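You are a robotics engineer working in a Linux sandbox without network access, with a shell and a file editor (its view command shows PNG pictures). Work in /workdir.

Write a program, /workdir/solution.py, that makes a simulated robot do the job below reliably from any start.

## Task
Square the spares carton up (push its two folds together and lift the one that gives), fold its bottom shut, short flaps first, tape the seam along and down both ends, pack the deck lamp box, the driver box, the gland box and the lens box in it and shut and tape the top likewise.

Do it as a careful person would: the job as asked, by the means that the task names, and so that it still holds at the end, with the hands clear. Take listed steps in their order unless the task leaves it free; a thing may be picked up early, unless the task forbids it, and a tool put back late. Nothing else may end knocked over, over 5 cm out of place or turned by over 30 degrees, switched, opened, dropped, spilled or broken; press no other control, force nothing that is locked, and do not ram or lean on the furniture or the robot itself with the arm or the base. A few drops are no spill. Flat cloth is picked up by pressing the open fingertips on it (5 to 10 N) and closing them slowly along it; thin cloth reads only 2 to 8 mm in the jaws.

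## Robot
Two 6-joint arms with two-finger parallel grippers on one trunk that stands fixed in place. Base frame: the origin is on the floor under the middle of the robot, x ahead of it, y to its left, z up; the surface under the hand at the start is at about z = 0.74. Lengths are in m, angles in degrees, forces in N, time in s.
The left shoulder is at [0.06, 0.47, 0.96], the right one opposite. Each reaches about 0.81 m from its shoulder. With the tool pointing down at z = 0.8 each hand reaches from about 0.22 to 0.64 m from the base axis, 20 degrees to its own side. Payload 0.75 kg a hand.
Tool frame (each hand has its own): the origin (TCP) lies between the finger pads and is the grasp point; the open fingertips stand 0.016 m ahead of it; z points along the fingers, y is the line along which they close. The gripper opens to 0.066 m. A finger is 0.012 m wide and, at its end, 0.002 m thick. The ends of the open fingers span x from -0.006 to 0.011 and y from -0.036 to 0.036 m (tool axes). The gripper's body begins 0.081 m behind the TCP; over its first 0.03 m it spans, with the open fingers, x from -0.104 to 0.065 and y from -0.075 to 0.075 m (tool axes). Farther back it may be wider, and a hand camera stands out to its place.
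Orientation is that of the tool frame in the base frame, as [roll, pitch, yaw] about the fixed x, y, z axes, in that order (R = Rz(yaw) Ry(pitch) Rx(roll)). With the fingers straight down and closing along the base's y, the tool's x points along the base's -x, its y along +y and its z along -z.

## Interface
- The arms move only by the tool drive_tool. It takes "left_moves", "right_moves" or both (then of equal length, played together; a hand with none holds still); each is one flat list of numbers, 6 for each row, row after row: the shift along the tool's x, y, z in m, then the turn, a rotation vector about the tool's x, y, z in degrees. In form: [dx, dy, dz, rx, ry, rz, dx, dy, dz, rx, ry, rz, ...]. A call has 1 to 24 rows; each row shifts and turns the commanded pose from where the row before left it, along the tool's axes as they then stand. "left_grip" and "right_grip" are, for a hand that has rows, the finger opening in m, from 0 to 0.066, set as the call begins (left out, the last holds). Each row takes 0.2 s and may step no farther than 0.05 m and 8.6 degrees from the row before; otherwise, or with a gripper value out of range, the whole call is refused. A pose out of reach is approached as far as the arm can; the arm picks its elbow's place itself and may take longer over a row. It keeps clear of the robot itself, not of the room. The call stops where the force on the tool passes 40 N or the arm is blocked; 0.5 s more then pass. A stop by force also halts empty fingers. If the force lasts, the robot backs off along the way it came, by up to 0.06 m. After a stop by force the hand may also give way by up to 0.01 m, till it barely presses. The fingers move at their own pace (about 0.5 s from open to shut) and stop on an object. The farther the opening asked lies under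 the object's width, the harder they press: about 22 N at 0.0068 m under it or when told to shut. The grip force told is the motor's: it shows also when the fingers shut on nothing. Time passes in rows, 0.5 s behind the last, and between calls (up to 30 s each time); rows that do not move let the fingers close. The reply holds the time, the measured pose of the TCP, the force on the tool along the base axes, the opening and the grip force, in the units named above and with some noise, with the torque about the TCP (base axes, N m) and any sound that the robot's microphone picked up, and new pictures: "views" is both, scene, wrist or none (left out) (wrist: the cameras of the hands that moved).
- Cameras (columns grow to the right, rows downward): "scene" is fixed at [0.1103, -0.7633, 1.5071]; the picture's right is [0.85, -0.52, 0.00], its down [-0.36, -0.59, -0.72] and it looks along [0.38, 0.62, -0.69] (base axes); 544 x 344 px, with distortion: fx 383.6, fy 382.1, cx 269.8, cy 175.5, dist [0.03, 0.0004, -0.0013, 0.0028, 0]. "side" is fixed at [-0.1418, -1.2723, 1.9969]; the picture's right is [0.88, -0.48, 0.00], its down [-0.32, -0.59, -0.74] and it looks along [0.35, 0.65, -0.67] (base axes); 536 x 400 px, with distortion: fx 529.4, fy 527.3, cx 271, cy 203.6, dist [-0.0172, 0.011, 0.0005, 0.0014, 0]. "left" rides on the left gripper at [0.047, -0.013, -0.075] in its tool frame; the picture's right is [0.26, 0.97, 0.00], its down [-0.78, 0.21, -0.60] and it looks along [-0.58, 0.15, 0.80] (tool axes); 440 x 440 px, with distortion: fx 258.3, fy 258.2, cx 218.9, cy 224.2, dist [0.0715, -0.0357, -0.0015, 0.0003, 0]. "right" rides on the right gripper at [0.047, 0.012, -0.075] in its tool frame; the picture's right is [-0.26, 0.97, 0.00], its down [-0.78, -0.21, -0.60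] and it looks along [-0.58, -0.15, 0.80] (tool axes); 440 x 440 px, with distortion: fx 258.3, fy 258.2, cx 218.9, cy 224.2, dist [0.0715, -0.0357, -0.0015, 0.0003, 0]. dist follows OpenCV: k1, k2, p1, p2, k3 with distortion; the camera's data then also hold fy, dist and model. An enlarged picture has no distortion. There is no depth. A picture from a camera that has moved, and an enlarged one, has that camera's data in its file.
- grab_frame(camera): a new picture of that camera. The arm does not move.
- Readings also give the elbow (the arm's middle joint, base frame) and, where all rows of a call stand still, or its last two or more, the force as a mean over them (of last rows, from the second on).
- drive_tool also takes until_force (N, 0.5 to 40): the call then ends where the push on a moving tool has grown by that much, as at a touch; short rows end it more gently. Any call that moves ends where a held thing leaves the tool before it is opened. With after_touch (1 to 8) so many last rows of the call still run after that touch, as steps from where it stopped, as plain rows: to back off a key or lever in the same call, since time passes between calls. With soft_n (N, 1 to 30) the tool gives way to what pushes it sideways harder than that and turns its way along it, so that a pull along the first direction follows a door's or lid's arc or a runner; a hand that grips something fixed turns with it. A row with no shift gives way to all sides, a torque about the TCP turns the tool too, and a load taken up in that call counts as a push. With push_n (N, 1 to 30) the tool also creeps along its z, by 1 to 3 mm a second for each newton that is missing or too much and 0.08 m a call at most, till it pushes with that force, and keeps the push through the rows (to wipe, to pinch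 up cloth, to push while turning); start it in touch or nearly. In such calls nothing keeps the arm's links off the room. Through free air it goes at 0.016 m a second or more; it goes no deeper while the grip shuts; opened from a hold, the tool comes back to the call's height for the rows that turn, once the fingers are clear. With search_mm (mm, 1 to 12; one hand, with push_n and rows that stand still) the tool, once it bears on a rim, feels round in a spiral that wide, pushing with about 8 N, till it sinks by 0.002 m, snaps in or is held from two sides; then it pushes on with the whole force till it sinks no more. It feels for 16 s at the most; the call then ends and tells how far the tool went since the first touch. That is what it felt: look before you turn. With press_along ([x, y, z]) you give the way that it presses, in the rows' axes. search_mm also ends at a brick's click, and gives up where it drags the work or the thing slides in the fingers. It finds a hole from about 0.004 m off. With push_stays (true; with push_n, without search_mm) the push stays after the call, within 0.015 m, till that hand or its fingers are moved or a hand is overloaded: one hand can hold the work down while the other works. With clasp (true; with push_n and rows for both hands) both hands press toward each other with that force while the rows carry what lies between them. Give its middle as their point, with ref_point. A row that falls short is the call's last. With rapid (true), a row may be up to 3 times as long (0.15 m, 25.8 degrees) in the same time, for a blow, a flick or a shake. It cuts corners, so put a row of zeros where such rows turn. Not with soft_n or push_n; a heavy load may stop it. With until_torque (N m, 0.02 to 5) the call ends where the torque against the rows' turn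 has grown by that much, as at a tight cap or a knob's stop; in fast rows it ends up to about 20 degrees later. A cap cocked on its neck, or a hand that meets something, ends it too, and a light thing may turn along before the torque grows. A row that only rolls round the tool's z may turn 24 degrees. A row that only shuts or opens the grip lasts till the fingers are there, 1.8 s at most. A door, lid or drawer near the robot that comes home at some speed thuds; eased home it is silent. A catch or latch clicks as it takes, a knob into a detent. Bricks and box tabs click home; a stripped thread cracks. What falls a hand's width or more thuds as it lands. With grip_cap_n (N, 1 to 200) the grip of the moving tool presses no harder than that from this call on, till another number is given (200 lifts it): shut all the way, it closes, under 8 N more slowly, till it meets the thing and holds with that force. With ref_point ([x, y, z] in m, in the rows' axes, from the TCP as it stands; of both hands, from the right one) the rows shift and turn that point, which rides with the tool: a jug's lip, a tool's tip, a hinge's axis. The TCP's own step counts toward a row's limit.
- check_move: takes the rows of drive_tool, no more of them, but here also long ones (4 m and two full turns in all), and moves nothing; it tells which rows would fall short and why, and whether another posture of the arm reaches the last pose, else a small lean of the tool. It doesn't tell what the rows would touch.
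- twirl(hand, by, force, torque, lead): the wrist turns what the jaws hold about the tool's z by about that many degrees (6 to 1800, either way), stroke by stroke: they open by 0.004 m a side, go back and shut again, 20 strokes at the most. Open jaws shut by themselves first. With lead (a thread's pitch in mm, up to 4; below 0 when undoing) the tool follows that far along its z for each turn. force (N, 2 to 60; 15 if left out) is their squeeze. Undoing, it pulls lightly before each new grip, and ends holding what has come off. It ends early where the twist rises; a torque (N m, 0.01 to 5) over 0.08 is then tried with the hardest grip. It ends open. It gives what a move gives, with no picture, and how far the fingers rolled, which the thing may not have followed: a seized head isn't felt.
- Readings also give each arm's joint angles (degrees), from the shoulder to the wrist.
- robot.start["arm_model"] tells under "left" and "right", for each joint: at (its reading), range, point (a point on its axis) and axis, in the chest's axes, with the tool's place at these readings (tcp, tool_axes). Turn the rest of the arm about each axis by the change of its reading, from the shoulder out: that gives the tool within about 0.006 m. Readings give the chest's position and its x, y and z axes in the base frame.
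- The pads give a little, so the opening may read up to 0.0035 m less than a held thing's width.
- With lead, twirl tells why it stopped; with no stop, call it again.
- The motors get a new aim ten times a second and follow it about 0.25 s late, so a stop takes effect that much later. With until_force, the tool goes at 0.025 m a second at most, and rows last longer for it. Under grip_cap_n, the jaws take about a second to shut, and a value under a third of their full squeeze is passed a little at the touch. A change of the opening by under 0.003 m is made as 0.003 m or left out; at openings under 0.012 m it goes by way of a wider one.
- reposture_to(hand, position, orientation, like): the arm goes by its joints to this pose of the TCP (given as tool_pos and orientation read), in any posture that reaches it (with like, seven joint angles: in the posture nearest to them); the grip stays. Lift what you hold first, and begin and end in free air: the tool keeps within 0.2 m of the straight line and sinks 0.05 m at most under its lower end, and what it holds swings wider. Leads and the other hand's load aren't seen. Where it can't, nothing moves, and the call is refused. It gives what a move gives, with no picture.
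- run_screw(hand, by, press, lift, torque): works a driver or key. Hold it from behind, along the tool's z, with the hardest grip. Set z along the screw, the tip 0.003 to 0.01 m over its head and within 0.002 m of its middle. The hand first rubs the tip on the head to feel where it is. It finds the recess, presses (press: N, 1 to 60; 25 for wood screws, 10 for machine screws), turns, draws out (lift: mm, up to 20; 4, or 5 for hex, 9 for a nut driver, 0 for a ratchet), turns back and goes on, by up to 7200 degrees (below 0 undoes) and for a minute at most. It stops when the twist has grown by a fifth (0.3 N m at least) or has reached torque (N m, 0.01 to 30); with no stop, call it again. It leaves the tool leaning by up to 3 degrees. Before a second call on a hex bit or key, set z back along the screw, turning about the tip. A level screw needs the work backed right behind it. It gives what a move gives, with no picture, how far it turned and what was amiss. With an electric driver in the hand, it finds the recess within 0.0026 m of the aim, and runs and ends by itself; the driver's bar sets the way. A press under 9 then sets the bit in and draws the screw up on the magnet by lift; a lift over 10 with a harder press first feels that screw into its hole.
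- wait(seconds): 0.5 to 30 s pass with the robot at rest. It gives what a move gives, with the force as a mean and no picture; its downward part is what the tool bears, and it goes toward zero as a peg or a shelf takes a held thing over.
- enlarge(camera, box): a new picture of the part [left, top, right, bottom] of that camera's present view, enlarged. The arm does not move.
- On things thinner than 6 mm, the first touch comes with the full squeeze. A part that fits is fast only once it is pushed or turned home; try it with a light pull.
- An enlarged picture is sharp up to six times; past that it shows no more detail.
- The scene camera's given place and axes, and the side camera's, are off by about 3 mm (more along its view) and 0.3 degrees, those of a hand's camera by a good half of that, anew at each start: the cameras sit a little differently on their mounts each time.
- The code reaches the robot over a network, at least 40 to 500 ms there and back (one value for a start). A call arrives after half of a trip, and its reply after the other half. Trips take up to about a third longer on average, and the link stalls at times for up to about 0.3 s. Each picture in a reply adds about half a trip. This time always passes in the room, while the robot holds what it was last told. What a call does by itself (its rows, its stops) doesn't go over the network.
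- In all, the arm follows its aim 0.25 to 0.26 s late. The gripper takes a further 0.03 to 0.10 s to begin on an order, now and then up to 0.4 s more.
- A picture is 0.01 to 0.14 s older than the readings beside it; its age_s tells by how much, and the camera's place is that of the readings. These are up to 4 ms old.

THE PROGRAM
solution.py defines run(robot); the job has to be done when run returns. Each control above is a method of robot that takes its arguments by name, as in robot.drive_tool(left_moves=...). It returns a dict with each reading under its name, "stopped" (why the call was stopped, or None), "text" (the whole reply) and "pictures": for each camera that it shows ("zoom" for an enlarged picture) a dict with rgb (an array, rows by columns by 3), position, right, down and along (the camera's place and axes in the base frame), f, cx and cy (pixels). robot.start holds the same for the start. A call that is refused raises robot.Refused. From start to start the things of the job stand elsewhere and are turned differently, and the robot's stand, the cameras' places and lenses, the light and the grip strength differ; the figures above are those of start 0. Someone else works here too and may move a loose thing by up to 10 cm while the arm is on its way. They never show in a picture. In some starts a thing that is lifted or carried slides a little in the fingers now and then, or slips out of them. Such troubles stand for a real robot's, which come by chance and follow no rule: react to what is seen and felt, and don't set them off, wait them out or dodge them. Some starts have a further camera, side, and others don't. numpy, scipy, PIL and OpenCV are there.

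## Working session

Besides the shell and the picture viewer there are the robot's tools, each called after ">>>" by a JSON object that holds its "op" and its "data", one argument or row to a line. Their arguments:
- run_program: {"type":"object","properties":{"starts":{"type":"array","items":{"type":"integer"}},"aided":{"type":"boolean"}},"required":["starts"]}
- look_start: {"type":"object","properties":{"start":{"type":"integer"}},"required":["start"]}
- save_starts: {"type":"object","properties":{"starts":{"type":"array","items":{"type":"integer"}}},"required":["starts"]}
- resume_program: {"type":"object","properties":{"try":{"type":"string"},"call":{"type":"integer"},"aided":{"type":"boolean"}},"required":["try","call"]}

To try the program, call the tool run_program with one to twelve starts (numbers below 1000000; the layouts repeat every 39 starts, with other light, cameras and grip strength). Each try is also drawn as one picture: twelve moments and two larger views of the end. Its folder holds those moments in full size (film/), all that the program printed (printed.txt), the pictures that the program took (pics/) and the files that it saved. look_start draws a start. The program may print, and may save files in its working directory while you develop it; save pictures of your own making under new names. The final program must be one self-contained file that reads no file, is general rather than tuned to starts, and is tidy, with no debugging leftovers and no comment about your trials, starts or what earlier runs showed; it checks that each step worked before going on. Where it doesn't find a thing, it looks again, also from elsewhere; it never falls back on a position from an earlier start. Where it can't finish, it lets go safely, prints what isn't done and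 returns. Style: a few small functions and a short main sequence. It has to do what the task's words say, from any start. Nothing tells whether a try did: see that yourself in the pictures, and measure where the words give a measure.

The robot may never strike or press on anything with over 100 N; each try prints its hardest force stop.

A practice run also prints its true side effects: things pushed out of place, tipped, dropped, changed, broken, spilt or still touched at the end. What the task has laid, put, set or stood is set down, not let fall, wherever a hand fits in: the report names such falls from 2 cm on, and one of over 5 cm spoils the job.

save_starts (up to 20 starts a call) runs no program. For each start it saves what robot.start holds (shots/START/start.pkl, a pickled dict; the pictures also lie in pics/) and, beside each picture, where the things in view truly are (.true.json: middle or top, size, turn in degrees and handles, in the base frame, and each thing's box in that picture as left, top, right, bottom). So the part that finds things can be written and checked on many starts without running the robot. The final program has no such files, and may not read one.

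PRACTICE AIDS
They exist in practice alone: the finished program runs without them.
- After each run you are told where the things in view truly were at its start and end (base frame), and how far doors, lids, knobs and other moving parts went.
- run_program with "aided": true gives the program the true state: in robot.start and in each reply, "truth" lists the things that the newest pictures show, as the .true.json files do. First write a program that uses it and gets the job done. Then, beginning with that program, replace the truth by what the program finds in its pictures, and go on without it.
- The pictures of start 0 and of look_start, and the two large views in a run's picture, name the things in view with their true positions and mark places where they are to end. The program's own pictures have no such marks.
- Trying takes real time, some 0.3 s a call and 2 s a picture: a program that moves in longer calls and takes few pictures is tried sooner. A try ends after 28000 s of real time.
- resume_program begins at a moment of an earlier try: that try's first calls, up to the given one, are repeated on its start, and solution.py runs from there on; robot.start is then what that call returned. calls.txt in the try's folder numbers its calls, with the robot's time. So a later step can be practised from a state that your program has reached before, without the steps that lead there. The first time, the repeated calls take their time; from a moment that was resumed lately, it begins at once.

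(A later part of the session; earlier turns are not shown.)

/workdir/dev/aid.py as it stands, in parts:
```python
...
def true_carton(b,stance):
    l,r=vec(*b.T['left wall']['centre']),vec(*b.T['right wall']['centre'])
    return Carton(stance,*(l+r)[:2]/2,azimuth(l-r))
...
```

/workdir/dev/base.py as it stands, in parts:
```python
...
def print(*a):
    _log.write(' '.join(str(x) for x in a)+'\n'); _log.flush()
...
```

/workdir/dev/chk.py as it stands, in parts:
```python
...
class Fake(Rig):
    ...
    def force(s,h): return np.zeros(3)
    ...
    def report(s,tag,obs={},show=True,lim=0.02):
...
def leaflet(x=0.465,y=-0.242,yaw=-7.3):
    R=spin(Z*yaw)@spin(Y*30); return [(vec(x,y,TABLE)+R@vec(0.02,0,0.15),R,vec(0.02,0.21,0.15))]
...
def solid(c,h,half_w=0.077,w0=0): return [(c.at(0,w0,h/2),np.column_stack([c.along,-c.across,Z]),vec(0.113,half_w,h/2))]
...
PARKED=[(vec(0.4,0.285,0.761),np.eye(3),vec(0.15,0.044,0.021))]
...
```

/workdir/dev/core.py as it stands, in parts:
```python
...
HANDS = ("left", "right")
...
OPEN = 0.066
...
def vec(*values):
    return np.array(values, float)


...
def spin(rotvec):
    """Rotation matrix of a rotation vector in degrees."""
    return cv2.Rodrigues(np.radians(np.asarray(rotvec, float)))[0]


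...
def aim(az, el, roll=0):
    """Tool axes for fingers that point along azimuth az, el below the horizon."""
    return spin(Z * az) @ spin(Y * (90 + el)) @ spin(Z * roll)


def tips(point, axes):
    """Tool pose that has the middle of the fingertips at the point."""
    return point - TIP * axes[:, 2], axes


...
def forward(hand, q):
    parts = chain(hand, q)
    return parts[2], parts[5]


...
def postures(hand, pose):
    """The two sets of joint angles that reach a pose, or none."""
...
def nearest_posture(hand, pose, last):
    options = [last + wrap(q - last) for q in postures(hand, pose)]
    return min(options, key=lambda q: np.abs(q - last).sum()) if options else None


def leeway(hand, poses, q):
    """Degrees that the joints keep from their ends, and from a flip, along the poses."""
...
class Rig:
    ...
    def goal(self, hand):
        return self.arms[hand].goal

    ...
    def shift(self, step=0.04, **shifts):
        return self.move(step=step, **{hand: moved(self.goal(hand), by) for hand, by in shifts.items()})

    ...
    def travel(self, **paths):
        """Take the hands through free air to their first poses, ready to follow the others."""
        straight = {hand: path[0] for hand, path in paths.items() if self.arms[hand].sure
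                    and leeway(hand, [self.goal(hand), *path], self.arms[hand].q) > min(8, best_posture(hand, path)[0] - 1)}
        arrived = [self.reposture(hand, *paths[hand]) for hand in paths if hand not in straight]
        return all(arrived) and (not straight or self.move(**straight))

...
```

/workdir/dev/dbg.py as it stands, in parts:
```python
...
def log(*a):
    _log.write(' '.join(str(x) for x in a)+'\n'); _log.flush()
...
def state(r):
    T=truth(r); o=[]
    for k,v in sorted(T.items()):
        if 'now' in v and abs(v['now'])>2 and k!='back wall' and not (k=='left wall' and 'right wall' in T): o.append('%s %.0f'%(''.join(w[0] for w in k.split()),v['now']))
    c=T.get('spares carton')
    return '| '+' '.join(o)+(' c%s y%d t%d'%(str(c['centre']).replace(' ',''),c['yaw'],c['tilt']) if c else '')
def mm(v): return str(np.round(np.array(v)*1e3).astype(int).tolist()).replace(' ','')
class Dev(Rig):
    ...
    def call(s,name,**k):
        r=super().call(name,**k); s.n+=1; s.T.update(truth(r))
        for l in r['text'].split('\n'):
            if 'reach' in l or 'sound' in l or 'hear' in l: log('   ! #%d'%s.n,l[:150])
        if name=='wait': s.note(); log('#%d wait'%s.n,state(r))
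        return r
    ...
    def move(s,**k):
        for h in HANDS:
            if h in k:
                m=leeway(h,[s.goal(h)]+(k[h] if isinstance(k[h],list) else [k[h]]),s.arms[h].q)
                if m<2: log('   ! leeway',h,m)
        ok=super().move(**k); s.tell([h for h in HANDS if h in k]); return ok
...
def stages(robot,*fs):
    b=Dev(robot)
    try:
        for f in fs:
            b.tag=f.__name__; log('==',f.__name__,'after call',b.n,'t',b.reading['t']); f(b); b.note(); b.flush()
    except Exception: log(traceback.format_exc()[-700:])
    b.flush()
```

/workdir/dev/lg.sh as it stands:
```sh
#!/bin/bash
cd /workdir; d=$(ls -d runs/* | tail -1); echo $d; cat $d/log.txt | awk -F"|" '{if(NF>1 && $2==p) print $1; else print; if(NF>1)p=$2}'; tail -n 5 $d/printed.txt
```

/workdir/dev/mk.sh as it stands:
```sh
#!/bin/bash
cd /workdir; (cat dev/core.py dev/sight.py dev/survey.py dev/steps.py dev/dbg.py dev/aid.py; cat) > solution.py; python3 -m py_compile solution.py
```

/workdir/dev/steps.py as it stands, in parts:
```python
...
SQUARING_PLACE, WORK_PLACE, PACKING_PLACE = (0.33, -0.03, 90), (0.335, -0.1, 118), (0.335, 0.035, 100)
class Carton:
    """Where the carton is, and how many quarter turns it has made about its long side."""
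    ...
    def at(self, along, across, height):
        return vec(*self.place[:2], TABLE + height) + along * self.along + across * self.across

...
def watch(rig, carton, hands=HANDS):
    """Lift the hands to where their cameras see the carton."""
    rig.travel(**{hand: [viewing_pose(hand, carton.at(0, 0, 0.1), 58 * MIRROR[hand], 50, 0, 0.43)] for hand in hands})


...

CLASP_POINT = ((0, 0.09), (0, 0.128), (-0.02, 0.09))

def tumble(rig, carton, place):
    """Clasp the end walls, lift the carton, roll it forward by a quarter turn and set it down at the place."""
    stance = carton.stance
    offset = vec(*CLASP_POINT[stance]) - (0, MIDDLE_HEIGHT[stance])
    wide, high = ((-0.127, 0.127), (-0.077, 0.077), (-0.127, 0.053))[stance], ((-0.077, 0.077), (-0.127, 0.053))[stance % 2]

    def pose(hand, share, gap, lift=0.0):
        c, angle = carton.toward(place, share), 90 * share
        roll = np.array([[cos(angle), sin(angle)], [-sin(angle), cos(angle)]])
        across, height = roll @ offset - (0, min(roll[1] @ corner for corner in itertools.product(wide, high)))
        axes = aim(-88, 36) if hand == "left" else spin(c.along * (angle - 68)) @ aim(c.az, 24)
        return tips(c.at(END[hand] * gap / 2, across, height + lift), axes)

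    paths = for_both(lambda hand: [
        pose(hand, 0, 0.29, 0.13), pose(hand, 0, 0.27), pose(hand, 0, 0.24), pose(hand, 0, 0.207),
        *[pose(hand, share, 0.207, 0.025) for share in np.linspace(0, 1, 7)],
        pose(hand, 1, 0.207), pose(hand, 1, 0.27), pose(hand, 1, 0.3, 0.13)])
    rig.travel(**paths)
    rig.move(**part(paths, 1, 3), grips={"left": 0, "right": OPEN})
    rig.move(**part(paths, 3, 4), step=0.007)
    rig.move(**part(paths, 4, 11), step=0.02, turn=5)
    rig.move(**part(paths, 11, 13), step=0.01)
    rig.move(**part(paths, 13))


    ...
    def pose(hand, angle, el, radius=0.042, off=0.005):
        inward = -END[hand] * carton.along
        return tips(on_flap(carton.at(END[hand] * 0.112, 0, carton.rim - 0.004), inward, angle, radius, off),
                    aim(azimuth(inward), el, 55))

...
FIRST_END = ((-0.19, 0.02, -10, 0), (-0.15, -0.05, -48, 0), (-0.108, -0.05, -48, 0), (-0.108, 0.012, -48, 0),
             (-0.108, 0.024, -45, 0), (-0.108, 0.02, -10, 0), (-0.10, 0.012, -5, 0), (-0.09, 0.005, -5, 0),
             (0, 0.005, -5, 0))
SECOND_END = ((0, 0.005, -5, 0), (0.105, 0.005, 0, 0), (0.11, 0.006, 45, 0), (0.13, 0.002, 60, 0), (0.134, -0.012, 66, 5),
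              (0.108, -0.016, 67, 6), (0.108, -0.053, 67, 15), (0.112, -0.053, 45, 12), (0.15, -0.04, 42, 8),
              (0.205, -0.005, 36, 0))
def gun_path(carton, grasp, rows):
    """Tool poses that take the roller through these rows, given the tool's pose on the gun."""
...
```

View /workdir/pics/t.png

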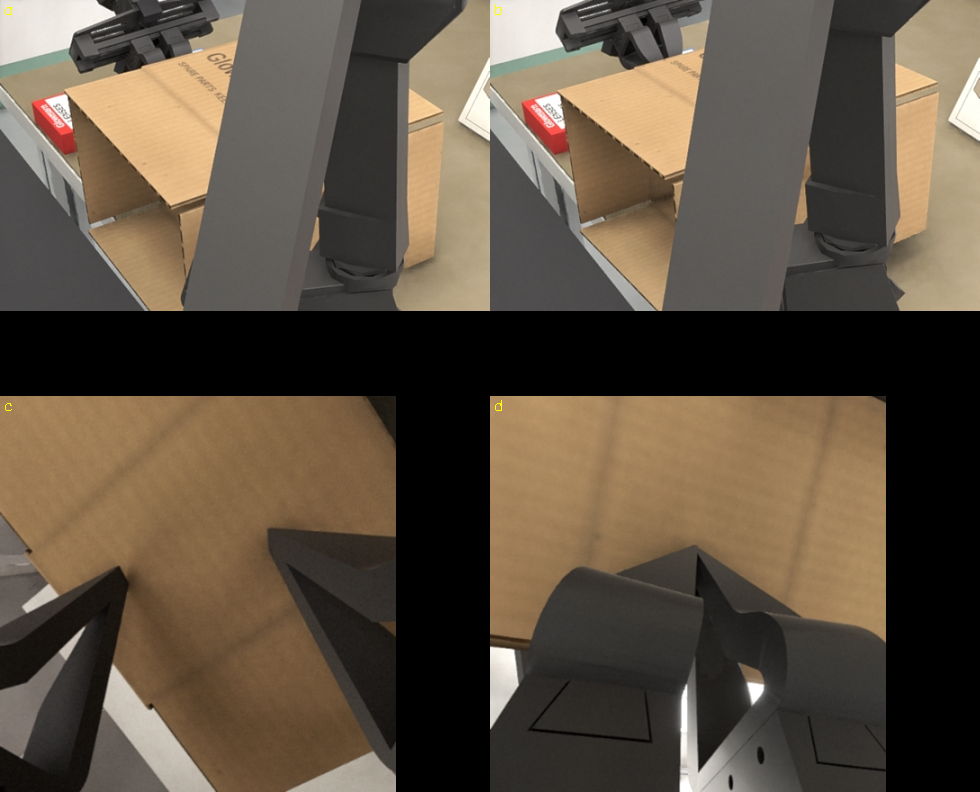

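```bash
cd /workdir; cat > /tmp/t.py <<'E'
def t(b):
    b.quiet=True
    for w,el,roll,gap in ((0.066,36,0,0.213),(0.02,36,0,0.213),(0,20,0,0.213),(0.02,20,0,0.213),(0,36,180,0.213),(0,36,0,0.213)):
        c=true_carton(b,0)
        def P(g,l=0): return dict(left=tips(c.at(g/2,0,0.09+l),aim(-88,el,roll)),right=tips(c.at(-g/2,0,0.09+l),spin(c.along*-68)@aim(c.az,24)))
        if roll: continue
        b.move(**P(0.27),grips={'left':w}); b.move(**P(0.24)); b.move(**P(gap),step=0.007)
        o=[]
        def rec(): o.append('%.0f/%.0f %.0f/%.0f F%.0f'%((b.at('left')[0][2]-z0[0])*1e3,b.T['left wall']['centre'][2]*1e3-819,(b.at('right')[0][2]-z0[1])*1e3,b.T['right wall']['centre'][2]*1e3-819,b.force('left')[1]))
        z0=[b.at(h)[0][2] for h in HANDS]; rec()
        b.move(**P(gap,0.02),step=0.01); rec(); b.call('wait',seconds=2); rec()
        b.move(**P(gap),step=0.01); b.move(**P(0.27),step=0.01); log(w,el,' | '.join(o).replace('|',';'))
def run(robot): stages(robot,t)
E
dev/mk.sh < /tmp/t.py
```

```text
(no output)
```

>>> {"op": "resume_program", "data": {
  "try": "057_start24",
  "call": 105,
  "aided": true
}}

```text
start 24: the program ran to its end; ended at 214 s after 35 calls; force stops 0; side effects: none; picture: runs/059_start24/film.png
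truly, at the start (base frame, m): spares carton middle [0.458, -0.149, 0.742], turned -87.0 degrees; deck lamp box middle [0.38, 0.061, 0.761], turned -162.0 degrees; spares carton inside top [0.413, -0.152, 0.818], turned -87.0 degrees; driver box middle [0.463, 0.025, 0.755], turned -79.0 degrees; gland box middle [0.562, 0.067, 0.756], turned -96.0 degrees; lens box middle [0.618, 0.202, 0.753], turned 140.0 degrees; spares carton back bottom flap middle [0.377, -0.304, 0.751], turned to 0.0 degrees (shut 90.0, open 0.0); spares carton front bottom flap middle [0.369, -0.154, 0.742], turned to 0.0 degrees (shut 90.0, open 0.0); spares carton left bottom flap middle [0.371, -0.119, 0.748], turned to 0.0 degrees (shut 90.0, open 0.0); spares carton right bottom flap middle [0.383, -0.339, 0.744], turned to -0.0 degrees (shut 90.0, open 0.0); spares carton back wall middle [0.466, -0.299, 0.751], turned to 178.0 degrees (shut 90.0, open 0.0); spares carton left wall middle [0.456, -0.114, 0.748], turned to 2.0 degrees (shut 90.0, open 0.0); spares carton right wall middle [0.468, -0.334, 0.744], turned to 2.0 degrees (shut 90.0, open 0.0); spares carton back top flap middle [0.554, -0.294, 0.751], turned to 0.0 degrees (shut 90.0, open 0.0); spares carton front top flap middle [0.546, -0.144, 0.742], turned to 0.0 degrees (shut 90.0, open 0.0); spares carton left top flap middle [0.54, -0.109, 0.748], turned to 0.0 degrees (shut 90.0, open 0.0)
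truly, at the end (base frame, m): spares carton middle [0.351, -0.02, 0.742], turned -88.0 degrees; deck lamp box middle [0.436, 0.282, 0.761], turned -180.0 degrees; spares carton inside top [0.307, -0.022, 0.818], turned -88.0 degrees; driver box middle [0.516, 0.285, 0.755], turned -89.0 degrees; gland box middle [0.357, 0.28, 0.756], turned -180.0 degrees; lens box middle [0.276, 0.28, 0.753], turned 90.0 degrees; spares carton right wall middle [0.355, -0.135, 0.819], turned to 87.3 degrees (shut 90.0, open 0.0); spares carton left wall middle [0.348, 0.088, 0.819], turned to 87.3 degrees (shut 90.0, open 0.0); spares carton right bottom flap middle [0.27, -0.138, 0.818], turned to -0.0 degrees (shut 90.0, open 0.0); spares carton left bottom flap middle [0.263, 0.085, 0.819], turned to 0.0 degrees (shut 90.0, open 0.0); spares carton left top flap middle [0.433, 0.091, 0.819], turned to 0.0 degrees (shut 90.0, open 0.0); spares carton right top flap middle [0.44, -0.133, 0.818], turned to -0.0 degrees (shut 90.0, open 0.0); spares carton back wall middle [0.352, -0.027, 0.895], turned to 92.7 degrees (shut 90.0, open 0.0); spares carton back bottom flap middle [0.263, -0.03, 0.895], turned to 0.0 degrees (shut 90.0, open 0.0); spares carton back top flap middle [0.44, -0.024, 0.895], turned to 0.0 degrees (shut 90.0, open 0.0); spares carton front bottom flap middle [0.263, -0.023, 0.742], turned to 0.1 degrees (shut 90.0, open 0.0)
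truly, parts that move: spares carton back bottom flap turns from 90 (shut) to 0 (open) degrees: 0 at the start, 0 to 0 on the way, 0 at the end; spares carton front bottom flap turns from 90 (shut) to 0 (open) degrees: 0 at the start, 0 to 0.1 on the way, 0.1 at the end; spares carton left bottom flap turns from 90 (shut) to 0 (open) degrees: 0 at the start, 0 to 0 on the way, 0 at the end; spares carton right bottom flap turns from 90 (shut) to 0 (open) degrees: -0 at the start, -0 to -0 on the way, -0 at the end; spares carton back wall turns from 90 (shut) to 0 (open) degrees: 178 at the start, 45 to 178 on the way, 92.7 at the end; spares carton left wall turns from 90 (shut) to 0 (open) degrees: 2 at the start, 2 to 135 on the way, 87.3 at the end; spares carton right wall turns from 90 (shut) to 0 (open) degrees: 2 at the start, 2 to 135 on the way, 87.3 at the end; spares carton back top flap turns from 90 (shut) to 0 (open) degrees: 0 at the start, 0 to 0 on the way, 0 at the end
```

```bash
cd /workdir; dev/lg.sh
```

```text
runs/059_start24
resumed 0.0021 ../057_start24/hist.pkl call 105
== t after call 105 t 169.0
#110 wait | rw 81 c[0.34,-0.017,0.752] y-87 t6
0.066 36 0/0 0/0 F16 ; 17/0 20/20 F12 ; 18/0 21/21 F13
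#117 wait | rw 83 c[0.342,-0.017,0.752] y-87 t5
0.02 36 0/0 0/0 F14 ; 17/0 19/19 F9 ; 18/0 19/19 F11
#124 wait | rw 83 c[0.347,-0.019,0.751] y-87 t5
0 20 0/0 0/0 F16 ; 19/0 17/18 F11 ; 20/0 18/18 F8
#131 wait | rw 82 c[0.35,-0.017,0.752] y-87 t5
0.02 20 0/0 0/0 F14 ; 19/0 19/19 F10 ; 19/0 20/20 F9
#138 wait | rw 82 c[0.354,-0.018,0.752] y-87 t5
0 36 0/0 0/0 F13 ; 16/0 20/20 F12 ; 17/0 20/20 F13
```

```bash
cd /workdir; cat > /tmp/t.py <<'E'
def t(b):
    b.quiet=True
    def test(name,R,w,dl,dr,gap=0.213,z=0.09,x=0):
        c=true_carton(b,0)
        def P(g,k=0,l=0): return dict(left=tips(c.at(g/2,x,z+l)+k*vec(*dl),R(c)),right=tips(c.at(-g/2,x,z+l)+k*vec(*dr),spin(c.along*-68)@aim(c.az,24)))
        if leeway('left',[b.goal('left'),P(0.27)['left']],b.arms['left'].q)<5:
            b.shift(left=vec(0,0.02,0.13)); b.travel(left=[P(0.29,0,0.13)['left'],P(0.27)['left']])
        b.move(**P(0.27),grips={'left':w}); b.move(**P(0.24)); b.move(**P(gap),step=0.007)
        def S(): return np.array([b.at('left')[0],b.T['left wall']['centre'],b.at('right')[0],b.T['right wall']['centre']])
        s0=S(); b.move(**P(gap,1),step=0.005); log(name,*[mm(v) for v in S()-s0],b.force('left'),b.force('right'))
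        b.move(**P(gap),step=0.01); b.move(**P(0.27),step=0.01)
    A=lambda c:aim(-88,36); B=lambda c:spin(c.along*-68)@aim(c.az+180,24)
    test('x',A,0,(0.02,0,0),(0.02,0,0))
    test('-x',A,0,(-0.02,0,0),(-0.02,0,0))
    test('left up',A,0,(0,0,0.02),(0,0,0))
    test('low',A,0,(0,0,0.02),(0,0,0.02),z=0.075)
    test('sym',B,OPEN,(0,0,0.02),(0,0,0.02))
    test('sym left',B,OPEN,(0,0,0.02),(0,0,0))
def run(robot): stages(robot,t)
E
dev/mk.sh < /tmp/t.py
```

```text
(no output)
```

>>> {"op": "resume_program", "data": {
  "try": "057_start24",
  "call": 105,
  "aided": true
}}

```text
start 24: the program ran to its end; ended at 213 s after 38 calls; force stops 0; side effects: none; picture: runs/060_start24/film.png
truly, at the start (base frame, m): spares carton middle [0.458, -0.149, 0.742], turned -87.0 degrees; deck lamp box middle [0.38, 0.061, 0.761], turned -162.0 degrees; spares carton inside top [0.413, -0.152, 0.818], turned -87.0 degrees; driver box middle [0.463, 0.025, 0.755], turned -79.0 degrees; gland box middle [0.562, 0.067, 0.756], turned -96.0 degrees; lens box middle [0.618, 0.202, 0.753], turned 140.0 degrees; spares carton back bottom flap middle [0.377, -0.304, 0.751], turned to 0.0 degrees (shut 90.0, open 0.0); spares carton front bottom flap middle [0.369, -0.154, 0.742], turned to 0.0 degrees (shut 90.0, open 0.0); spares carton left bottom flap middle [0.371, -0.119, 0.748], turned to 0.0 degrees (shut 90.0, open 0.0); spares carton right bottom flap middle [0.383, -0.339, 0.744], turned to -0.0 degrees (shut 90.0, open 0.0); spares carton back wall middle [0.466, -0.299, 0.751], turned to 178.0 degrees (shut 90.0, open 0.0); spares carton left wall middle [0.456, -0.114, 0.748], turned to 2.0 degrees (shut 90.0, open 0.0); spares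 carton right wall middle [0.468, -0.334, 0.744], turned to 2.0 degrees (shut 90.0, open 0.0); spares carton back top flap middle [0.554, -0.294, 0.751], turned to 0.0 degrees (shut 90.0, open 0.0); spares carton front top flap middle [0.546, -0.144, 0.742], turned to 0.0 degrees (shut 90.0, open 0.0); spares carton left top flap middle [0.54, -0.109, 0.748], turned to 0.0 degrees (shut 90.0, open 0.0)
truly, at the end (base frame, m): spares carton middle [0.364, -0.03, 0.742], turned -95.0 degrees; deck lamp box middle [0.436, 0.282, 0.761], turned -180.0 degrees; driver box middle [0.516, 0.285, 0.755], turned -89.0 degrees; gland box middle [0.357, 0.28, 0.756], turned -180.0 degrees; lens box middle [0.276, 0.28, 0.753], turned 90.0 degrees; spares carton right wall middle [0.355, -0.145, 0.819], turned to 87.4 degrees (shut 90.0, open 0.0); spares carton left wall middle [0.373, 0.078, 0.819], turned to 87.4 degrees (shut 90.0, open 0.0); spares carton left bottom flap middle [0.289, 0.085, 0.819], turned to 0.0 degrees (shut 90.0, open 0.0); spares carton right bottom flap middle [0.27, -0.138, 0.818], turned to -0.0 degrees (shut 90.0, open 0.0); spares carton right top flap middle [0.44, -0.152, 0.818], turned to -0.0 degrees (shut 90.0, open 0.0); spares carton left top flap middle [0.458, 0.071, 0.819], turned to 0.0 degrees (shut 90.0, open 0.0); spares carton back wall middle [0.364, -0.037, 0.895], turned to 92.6 degrees (shut 90.0, open 0.0); spares carton back bottom flap middle [0.275, -0.03, 0.895], turned to 0.0 degrees (shut 90.0, open 0.0); spares carton back top flap middle [0.452, -0.044, 0.895], turned to 0.0 degrees (shut 90.0, open 0.0); spares carton front bottom flap middle [0.276, -0.023, 0.742], turned to 0.6 degrees (shut 90.0, open 0.0);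 spares carton front top flap middle [0.453, -0.038, 0.742], turned to 0.4 degrees (shut 90.0, open 0.0)
truly, parts that move: spares carton back bottom flap turns from 90 (shut) to 0 (open) degrees: 0 at the start, 0 to 0 on the way, 0 at the end; spares carton front bottom flap turns from 90 (shut) to 0 (open) degrees: 0 at the start, 0 to 0.6 on the way, 0.6 at the end; spares carton left bottom flap turns from 90 (shut) to 0 (open) degrees: 0 at the start, 0 to 0 on the way, 0 at the end; spares carton right bottom flap turns from 90 (shut) to 0 (open) degrees: -0 at the start, -0 to -0 on the way, -0 at the end; spares carton back wall turns from 90 (shut) to 0 (open) degrees: 178 at the start, 86.4 to 178 on the way, 92.6 at the end; spares carton left wall turns from 90 (shut) to 0 (open) degrees: 2 at the start, 2 to 93.6 on the way, 87.4 at the end; spares carton right wall turns from 90 (shut) to 0 (open) degrees: 2 at the start, 2 to 93.6 on the way, 87.4 at the end; spares carton back top flap turns from 90 (shut) to 0 (open) degrees: 0 at the start, 0 to 0 on the way, 0 at the end
```

```bash
cd /workdir; dev/lg.sh
```

```text
runs/060_start24
resumed 0.0000 ../059_start24/hist.pkl call 105
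== t after call 105 t 169.0
x [20,1,0] [19,1,0] [20,1,0] [20,1,0] [-4.5 13.2  2.4] [ -4.6 -13.5   6.3]
-x [-15,2,-3] [-4,1,0] [-18,2,1] [-17,1,1] [ 5.4  8.3 -5.2] [  1.7 -10.2  -2.7]
left up [0,0,20] [1,0,0] [1,0,0] [1,0,0] [ 0.8 10.  -4.2] [ -3.7 -14.6   3.8]
low [1,1,18] [3,1,0] [4,2,18] [4,2,18] [ 3.8  8.9 -3.1] [  1.2 -11.5  -5.5]
sym [2,0,14] [2,0,13] [1,1,14] [1,0,13] [ 3.  12.1 -6.6] [  0.5 -10.8  -5.9]
sym left [-1,0,15] [0,1,14] [0,1,0] [0,0,0] [ 3.3  8.3 -6.1] [ -5.2 -15.    8.1]
```

```bash
cd /workdir; cat > /tmp/t.py <<'E'
def t(b):
    b.quiet=True
    def test(name,R,w,moves,gap=0.213,z=0.09,x=0,rp=24):
        c=true_carton(b,0)
        def P(g,dl=(0,0,0),dr=(0,0,0),l=0): return dict(left=tips(c.at(g/2,x,z+l)+vec(*dl),R(c)),right=tips(c.at(-g/2,x,z+l)+vec(*dr),spin(c.along*-68)@aim(c.az,rp)))
        if leeway('left',[b.goal('left'),P(0.27)['left']],b.arms['left'].q)<5:
            b.shift(left=vec(0,0.02,0.13)); b.travel(left=[P(0.29,l=0.13)['left'],P(0.27)['left']])
        b.move(**P(0.27),grips={'left':w}); b.move(**P(0.24)); b.move(**P(gap),step=0.007)
        def S(): return np.array([b.at('left')[0],b.T['left wall']['centre'],b.at('right')[0],b.T['right wall']['centre']])
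        s0=S(); log(name,b.force('left'),b.force('right'),state(b.reading))
        for dl,dr in moves:
            b.move(**P(gap,dl,dr),step=0.005); log('  ',mm(dl),mm(dr),*[mm(v) for v in S()-s0],b.force('left'),b.force('right'),state(b.reading))
        b.move(**P(0.27,dl,dr),step=0.01)
    A=lambda c:aim(-88,36); B=lambda c:spin(c.along*-68)@aim(c.az+180,24)
    D=[((0,0,-k),(0,0,-k)) for k in (0.01,0.02)]
    test('A',A,0,D,z=0.11)
    test('B',B,OPEN,D,z=0.11)
    test('B closed',B,0,[((0,0,k),(0,0,k)) for k in (0.02,0)])
    test('flat',lambda c:aim(c.az+180,8),OPEN,[((0,0,k),(0,0,k)) for k in (0.02,0)])
    test('Bopp',B,OPEN,[((0,0,0.03),(0,0,0.03)),((0.02,0,0.03),(0.02,0,0.03)),((-0.01,0,0.03),(-0.01,0,0.03)),((0,0,0.04),(0,0,0.02)),((0,0,0.02),(0,0,0.04)),((0,0,0),(0,0,0))])
def run(robot): stages(robot,t)
E
dev/mk.sh < /tmp/t.py
```

```text
(no output)
```

>>> {"op": "resume_program", "data": {
  "try": "057_start24",
  "call": 105,
  "aided": true
}}

```text
start 24: the program ran to its end; ended at 218 s after 36 calls; force stops 0; side effects: none; picture: runs/061_start24/film.png
truly, at the start (base frame, m): spares carton middle [0.458, -0.149, 0.742], turned -87.0 degrees; deck lamp box middle [0.38, 0.061, 0.761], turned -162.0 degrees; spares carton inside top [0.413, -0.152, 0.818], turned -87.0 degrees; driver box middle [0.463, 0.025, 0.755], turned -79.0 degrees; gland box middle [0.562, 0.067, 0.756], turned -96.0 degrees; lens box middle [0.618, 0.202, 0.753], turned 140.0 degrees; spares carton back bottom flap middle [0.377, -0.304, 0.751], turned to 0.0 degrees (shut 90.0, open 0.0); spares carton front bottom flap middle [0.369, -0.154, 0.742], turned to 0.0 degrees (shut 90.0, open 0.0); spares carton left bottom flap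 middle [0.371, -0.119, 0.748], turned to 0.0 degrees (shut 90.0, open 0.0); spares carton right bottom flap middle [0.383, -0.339, 0.744], turned to -0.0 degrees (shut 90.0, open 0.0); spares carton back wall middle [0.466, -0.299, 0.751], turned to 178.0 degrees (shut 90.0, open 0.0); spares carton left wall middle [0.456, -0.114, 0.748], turned to 2.0 degrees (shut 90.0, open 0.0); spares carton right wall middle [0.468, -0.334, 0.744], turned to 2.0 degrees (shut 90.0, open 0.0); spares carton back top flap middle [0.554, -0.294, 0.751], turned to 0.0 degrees (shut 90.0, open 0.0); spares carton front top flap middle [0.546, -0.144, 0.742], turned to 0.0 degrees (shut 90.0, open 0.0); spares carton left top flap middle [0.54, -0.109, 0.748], turned to 0.0 degrees (shut 90.0, open 0.0)
truly, at the end (base frame, m): spares carton middle [0.362, -0.026, 0.742], turned -93.0 degrees; deck lamp box middle [0.436, 0.282, 0.761], turned -180.0 degrees; driver box middle [0.516, 0.285, 0.755], turned -89.0 degrees; gland box middle [0.357, 0.28, 0.756], turned -180.0 degrees; lens box middle [0.276, 0.28, 0.753], turned 90.0 degrees; spares carton right wall middle [0.356, -0.141, 0.819], turned to 87.4 degrees (shut 90.0, open 0.0); spares carton left wall middle [0.368, 0.082, 0.819], turned to 87.4 degrees (shut 90.0, open 0.0); spares carton left bottom flap middle [0.283, 0.087, 0.819], turned to 0.0 degrees (shut 90.0, open 0.0); spares carton right bottom flap middle [0.271, -0.136, 0.818], turned to -0.0 degrees (shut 90.0, open 0.0); spares carton right top flap middle [0.44, -0.146, 0.818], turned to -0.0 degrees (shut 90.0, open 0.0); spares carton left top flap middle [0.452, 0.078, 0.819], turned to 0.0 degrees (shut 90.0, open 0.0); spares carton back wall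 middle [0.361, -0.033, 0.895], turned to 92.6 degrees (shut 90.0, open 0.0); spares carton back bottom flap middle [0.273, -0.028, 0.895], turned to 0.0 degrees (shut 90.0, open 0.0); spares carton back top flap middle [0.45, -0.037, 0.895], turned to 0.0 degrees (shut 90.0, open 0.0); spares carton front bottom flap middle [0.273, -0.021, 0.742], turned to 0.1 degrees (shut 90.0, open 0.0); spares carton front top flap middle [0.45, -0.031, 0.742], turned to 0.9 degrees (shut 90.0, open 0.0)
truly, parts that move: spares carton back bottom flap turns from 90 (shut) to 0 (open) degrees: 0 at the start, 0 to 0 on the way, 0 at the end; spares carton front bottom flap turns from 90 (shut) to 0 (open) degrees: 0 at the start, 0 to 0.1 on the way, 0.1 at the end; spares carton left bottom flap turns from 90 (shut) to 0 (open) degrees: 0 at the start, 0 to 0 on the way, 0 at the end; spares carton right bottom flap turns from 90 (shut) to 0 (open) degrees: -0 at the start, -0 to -0 on the way, -0 at the end; spares carton back wall turns from 90 (shut) to 0 (open) degrees: 178 at the start, 84.2 to 178 on the way, 92.6 at the end; spares carton left wall turns from 90 (shut) to 0 (open) degrees: 2 at the start, 2 to 95.8 on the way, 87.4 at the end; spares carton right wall turns from 90 (shut) to 0 (open) degrees: 2 at the start, 2 to 95.8 on the way, 87.4 at the end; spares carton back top flap turns from 90 (shut) to 0 (open) degrees: 0 at the start, 0 to 0 on the way, 0 at the end
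```

```bash
cd /workdir; dev/lg.sh
```

```text
runs/061_start24
resumed 0.0000 ../060_start24/hist.pkl call 105
== t after call 105 t 169.0
A [-4.  15.5  2.4] [ -5.3 -17.3   7.5] | rw 88 c[0.342,-0.02,0.742] y-90 t0
   [0,0,-10] [0,0,-10] [2,2,-12] [6,1,0] [2,1,-3] [2,1,0] [ 0.1 16.4  2.7] [ -6.6 -19.   12.6] | rw 88 c[0.346,-0.018,0.742] y-91 t0
   [0,0,-20] [0,0,-20] [2,2,-22] [8,1,0] [4,2,-13] [3,2,0] [-0.2 15.   3.4] [ -3.5 -17.6  11.7] | rw 88 c[0.348,-0.018,0.742] y-91 t0
B [-4.  17.1  7.1] [ -5.4 -17.8   9. ] | rw 89 c[0.353,-0.021,0.742] y-92 t0
   [0,0,-10] [0,0,-10] [3,2,-2] [3,0,0] [2,0,-4] [2,1,0] [-6.8 24.9 17.2] [ -9. -25.  17.] | rw 90 c[0.355,-0.021,0.742] y-93 t0
   [0,0,-20] [0,0,-20] [4,1,-13] [3,0,0] [4,0,-15] [2,0,0] [-0.9 16.2 12.9] [ -2.8 -17.8  13.2] 
B closed [-4.2 14.6  6.5] [ -4.9 -15.8   9.6] | rw 89 c[0.359,-0.023,0.742] y-92 t0
   [0,0,20] [0,0,20] [0,0,12] [1,0,12] [0,1,15] [-1,0,15] [ 2.4  9.3 -6.6] [ 2.5 -9.3 -6. ] | rw 88 c[0.358,-0.023,0.755] y-93 t1
   [0,0,0] [0,0,0] [2,1,0] [2,1,0] [-2,1,0] [-3,0,0] [-3.6 15.1  8.9] [ -6.2 -17.7  11.5] | rw 89 c[0.358,-0.023,0.742] y-94 t0
flat [-3.6 18.4  6.3] [ -7.3 -19.2  12.2] | rw 88 c[0.36,-0.023,0.742] y-93 t0
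   [0,0,20] [0,0,20] [1,0,15] [2,1,15] [2,1,12] [2,1,13] [ 4.  11.2 -5.4] [  1.  -11.6  -6.5] | rw 89 c[0.361,-0.023,0.756] y-92 t1
   [0,0,0] [0,0,0] [1,0,0] [0,0,0] [0,0,-2] [0,0,0] [-4.4 16.7  6.8] [ -5.4 -18.4  11.8] | rw 88 c[0.36,-0.024,0.742] y-93 t0
Bopp [-4.2 17.4  8. ] [ -5.8 -16.3  11.9] | rw 90 c[0.365,-0.025,0.742] y-94 t0
   [0,0,30] [0,0,30] [1,0,25] [2,0,24] [2,1,25] [1,1,23] [ 3.9 11.3 -6.7] [  2.4 -10.7  -5.2] | rw 90 c[0.366,-0.026,0.766] y-94 t0
   [20,0,30] [20,0,30] [22,-1,28] [22,-1,27] [20,0,25] [20,0,23] [-3.1 12.5  2. ] [ -4.  -11.6   1.6] | rw 91 c[0.385,-0.027,0.767] y-94 t1
   [-10,0,30] [-10,0,30] [-8,0,26] [-7,0,25] [-8,1,27] [-8,1,25] [ 3.5  7.6 -5.8] [ 2.7 -9.1 -4.7] | rw 90 c[0.357,-0.025,0.767] y-94 t0
   [0,0,40] [0,0,20] [-2,-1,36] [-2,-1,35] [-2,1,15] [-2,1,13] [-1.2  9.  -3.9] [ -3.7 -10.1   2.8] | rw 96 c[0.362,-0.026,0.766] y-94 t6
   [0,0,20] [0,0,40] [2,1,17] [2,1,16] [2,3,36] [2,2,35] [-1.6 11.8  2.2] [ 1.3 -7.3 -4.7] | rw 85 c[0.366,-0.025,0.767] y-93 t5
   [0,0,0] [0,0,0] [2,-1,0] [3,-1,0] [0,0,0] [0,0,0] [-3.4 16.1  7.8] [ -6.6 -14.2   9.9] | rw 90 c[0.366,-0.026,0.742] y-94 t0
```

```bash
cd /workdir; python3 - <<'E'
s=open('dev/steps.py').read()
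s=s.replace("""aim(-88, 36) if hand == "left" else spin(c.along * (angle - 68)) @ aim(c.az, 24)""","""aim(c.az + 180, CL[0]) if hand == "left" else spin(c.along * (angle + CL[2])) @ aim(c.az, CL[1])""")
s=s.replace("CLASP_POINT = ","CL = [10, 10, -65]\nCLASP_POINT = ")
s=s.replace("pose(hand, 0, 0.29, 0.13), pose(hand, 0, 0.27), pose(hand, 0, 0.24), pose(hand, 0, 0.207),","pose(hand, 0, 0.3, 0.1), pose(hand, 0, 0.27), pose(hand, 0, 0.24), pose(hand, 0, 0.211),").replace("0.207","0.211").replace("pose(hand, 1, 0.3, 0.13)","pose(hand, 1, 0.3, 0.1)")
open('dev/steps.py','w').write(s)
E
cat > /tmp/c2.py <<'E'
exec(open('/workdir/dev/chk.py').read())
O={'leaf':leaflet(),'boxes':PARKED}
for st,P,Q in ((0,SQUARING_PLACE,(0.335,-0.05,90)),(1,WORK_PLACE,(0.355,-0.06,95)),(2,(0.355,-0.06,95),(0.335,-0.04,95))):
  for cl in ((10,10,-75),(10,10,-65),(12,12,-55),(12,12,-45)):
        b=Fake(); CL[:]=cl; c=Carton(st,*P); watch(b,c); b.report('',show=False); e=Carton(st+1,*Q)
        try:
            tumble(b,c,Q); S=b.S; k=b.k; watch(b,e)
        except Failed as x: print('FAILED',x,b.k)
        S=b.S; b.notes=[]; b.report('%d %s'%(st,cl),O,lim=0.025)
        sol=lambda c:[solid(c,0.154,0.127),solid(c,0.254),solid(c,0.154,0.09,-0.037),solid(c,0.18)][c.stance]
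        b.S=[s for s in S if s[3]<=2]; r=b.report('',{'c':sol(c)},show=False); b.S=[s for s in S if s[3]>k]; r2=b.report('',{'c':sol(e)},show=False)
        print('     in/out',[(n,round(v[0]*1e3)) for x in (r,r2) for n,v in x.items() if n.endswith('-c') and v[0]<0.03])
E
python3 /tmp/c2.py
```

```text
0 (10, 10, -75) t24 l joint 8@3; Lhand-boxes 15@3; r joint 18@3; Rhand-table 15@4; Rhand-platform 20@4
     in/out [('Rtip-c', 8)]
0 (10, 10, -65) t24 l joint 8@3; Lhand-boxes 15@3; r joint 20@3; Rhand-table 19@4
     in/out [('Rtip-c', 30), ('Rtip-c', 6)]
0 (12, 12, -55) t24 l joint 10@3; Lhand-boxes 16@3; r joint 23@3
     in/out [('Rtip-c', 3)]
0 (12, 12, -45) t24 l joint 10@3; Lhand-boxes 16@3; r joint 23@7
     in/out [('Rtip-c', 29), ('Rtip-c', 0), ('Rhand-c', 28)]
1 (10, 10, -75) t25 l joint 24@1; Lhand-platform 13@3; r joint 7@2; Rtip-leaf 23@9; Rhand-table 25@6; Rhand-leaf -6@3
     in/out [('Ltip-c', -7), ('Lhand-c', 18), ('Ltip-c', 26), ('Rtip-c', 24)]
1 (10, 10, -65) t25 l joint 24@1; Lhand-platform 13@3; r joint 8@2; Rtip-leaf 20@9; Rhand-table 24@6; Rhand-leaf -0@3
     in/out [('Ltip-c', -7), ('Lhand-c', 18), ('Ltip-c', 26), ('Rtip-c', 26)]
1 (12, 12, -55) t25 l joint 24@1; Lhand-platform 13@3; r joint 10@2; Rtip-leaf 20@9; Rhand-leaf 14@3
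     in/out [('Ltip-c', -4), ('Lhand-c', 22), ('Ltip-c', 28)]
1 (12, 12, -45) t25 l joint 24@1; Lhand-platform 13@3; r joint 10@2; Rtip-table 20@6; Rtip-leaf 18@9; Rhand-table 21@6; Rhand-leaf 8@3
     in/out [('Ltip-c', -4), ('Lhand-c', 22), ('Rtip-c', 27), ('Ltip-c', 28)]
2 (10, 10, -75) t24 l joint 25@1; Lhand-boxes 19@6; r joint 19@3; Rhand-table 15@4
     in/out [('Ltip-c', 21), ('Ltip-c', 16), ('Rtip-c', 10)]
2 (10, 10, -65) t24 l joint 25@1; Lhand-boxes 19@6; r joint 21@3; Rhand-table 19@4
     in/out [('Ltip-c', 21), ('Ltip-c', 16), ('Rtip-c', 8)]
2 (12, 12, -55) t24 l joint 25@1; Lhand-boxes 21@6; r joint 23@7; Rtip-table 21@6; Rhand-table 23@6
     in/out [('Ltip-c', 25), ('Ltip-c', 17), ('Rtip-c', 6)]
2 (12, 12, -45) t25 l joint 25@1; Lhand-boxes 21@6; r joint 21@7; Rtip-table 16@6; Rhand-table 17@6
     in/out [('Ltip-c', 25), ('Ltip-c', 17), ('Rtip-c', 7)]
```

```bash
cd /workdir; cat > /tmp/c2.py <<'E'
exec(open('/workdir/dev/chk.py').read())
def rolled(gun,g,rho,lift=0):
    Q=spin(X*rho); rim=vec(0.034,0.0625 if rho<0 else -0.06,-0.029)
    return gun[0]+gun[1]@(rim+Q@(g[0]-rim))+Z*lift,gun[1]@Q@g[1]
guns=[(vec(x,y,0.769),spin(Z*a)) for x,y,a in ((0.35,-0.55,0),(0.35,-0.7,30),(0.53,-0.5,5),(0.5,-0.7,30),(0.44,-0.6,15))]
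c=Carton(1,*WORK_PLACE)
for roll in (180,0):
    g=tips(vec(-0.042,-0.018,-0.023),aim(0,95,roll)); W=gun_path(c,g,FIRST_END+SECOND_END)
    print('roll',roll,[(round(leeway('right',W,q)),q.round()) for q in postures('right',W[0])])
    for rho in (-62,62):
        for gun in guns:
            P=[rolled(gun,g,r) for r in np.linspace(rho*1e-3,rho,8)]+[rolled(gun,g,rho,0.12)]; o=''
            for q in postures('right',P[0]):
                m=leeway('right',P,q)
                if m<0: o+=' [%d]'%m; continue
                q0=q
                for p in P: q=nearest_posture('right',p,q)
                o+=' m%d %s->%s'%(m,q0[3:].round(),q[3:].round())
                for qw in postures('right',W[0]):
                    if leeway('right',W,qw)<0: continue
                    F=[forward('right',x) for x in np.linspace(q,qw,20)]
                    o+=' T%.2f'%max(abs((f[1]@g[1].T)[2,2]) for f in F)
            print(rho,gun[0][:2],o)
E
python3 /tmp/c2.py
```

```text
roll 180 [(-137, array([  15.,  -14.,  139.,  161.,   41., -154.])), (24, array([ 15., -14., 139., -19., -41.,  26.]))]
-62 [ 0.35 -0.55]  [-74] [-1]
-62 [ 0.35 -0.7 ]  [-92] m2 [173. -40. -67.]->[ 77. -42.  42.] T0.47
-62 [ 0.53 -0.5 ]  [-52] [-3]
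-62 [ 0.5 -0.7]  [-68] m0 [175. -58. -58.]->[ 88. -47.  35.] T0.47
-62 [ 0.44 -0.6 ]  [-68] [0]
62 [ 0.35 -0.55]  m12 [ -3.  32. 163.]->[ 31. 103. 118.] T0.97 [-36]
62 [ 0.35 -0.7 ]  [-17] [-38]
62 [ 0.53 -0.5 ]  m5 [ -1.  53. 169.]->[ 46. 110. 141.] T0.90 [-50]
62 [ 0.5 -0.7]  [-360] [-360]
62 [ 0.44 -0.6 ]  m0 [ -4.  44. 145.]->[ 31. 125. 126.] T0.96 [-35]
roll 0 [(-91, array([ 15., -14., 139., 161.,  41.,  26.])), (-137, array([  15.,  -14.,  139.,  -19.,  -41., -154.]))]
-62 [ 0.35 -0.55]  m23 [ -3.  32. -17.]->[-48.  90.  52.] [-74]
-62 [ 0.35 -0.7 ]  m14 [ -7.  40. -67.]->[-103.   42.   42.] [-92]
-62 [ 0.53 -0.5 ]  m24 [ -1.  53. -10.]->[-54.  95.  35.] [-52]
-62 [ 0.5 -0.7]  m20 [ -5.  58. -58.]->[-92.  47.  35.] [-68]
-62 [ 0.44 -0.6 ]  m23 [ -4.  44. -35.]->[-67.  74.  41.] [-68]
62 [ 0.35 -0.55]  m22 [ -3.  32. -17.]->[ 31. 103. -62.] [-36]
62 [ 0.35 -0.7 ]  [-17] [-38]
62 [ 0.53 -0.5 ]  m8 [ -1.  53. -11.]->[ 46. 110. -39.] [-50]
62 [ 0.5 -0.7]  [-360] [-360]
62 [ 0.44 -0.6 ]  m0 [ -4.  44. -35.]->[ 31. 125. -54.] [-35]
```

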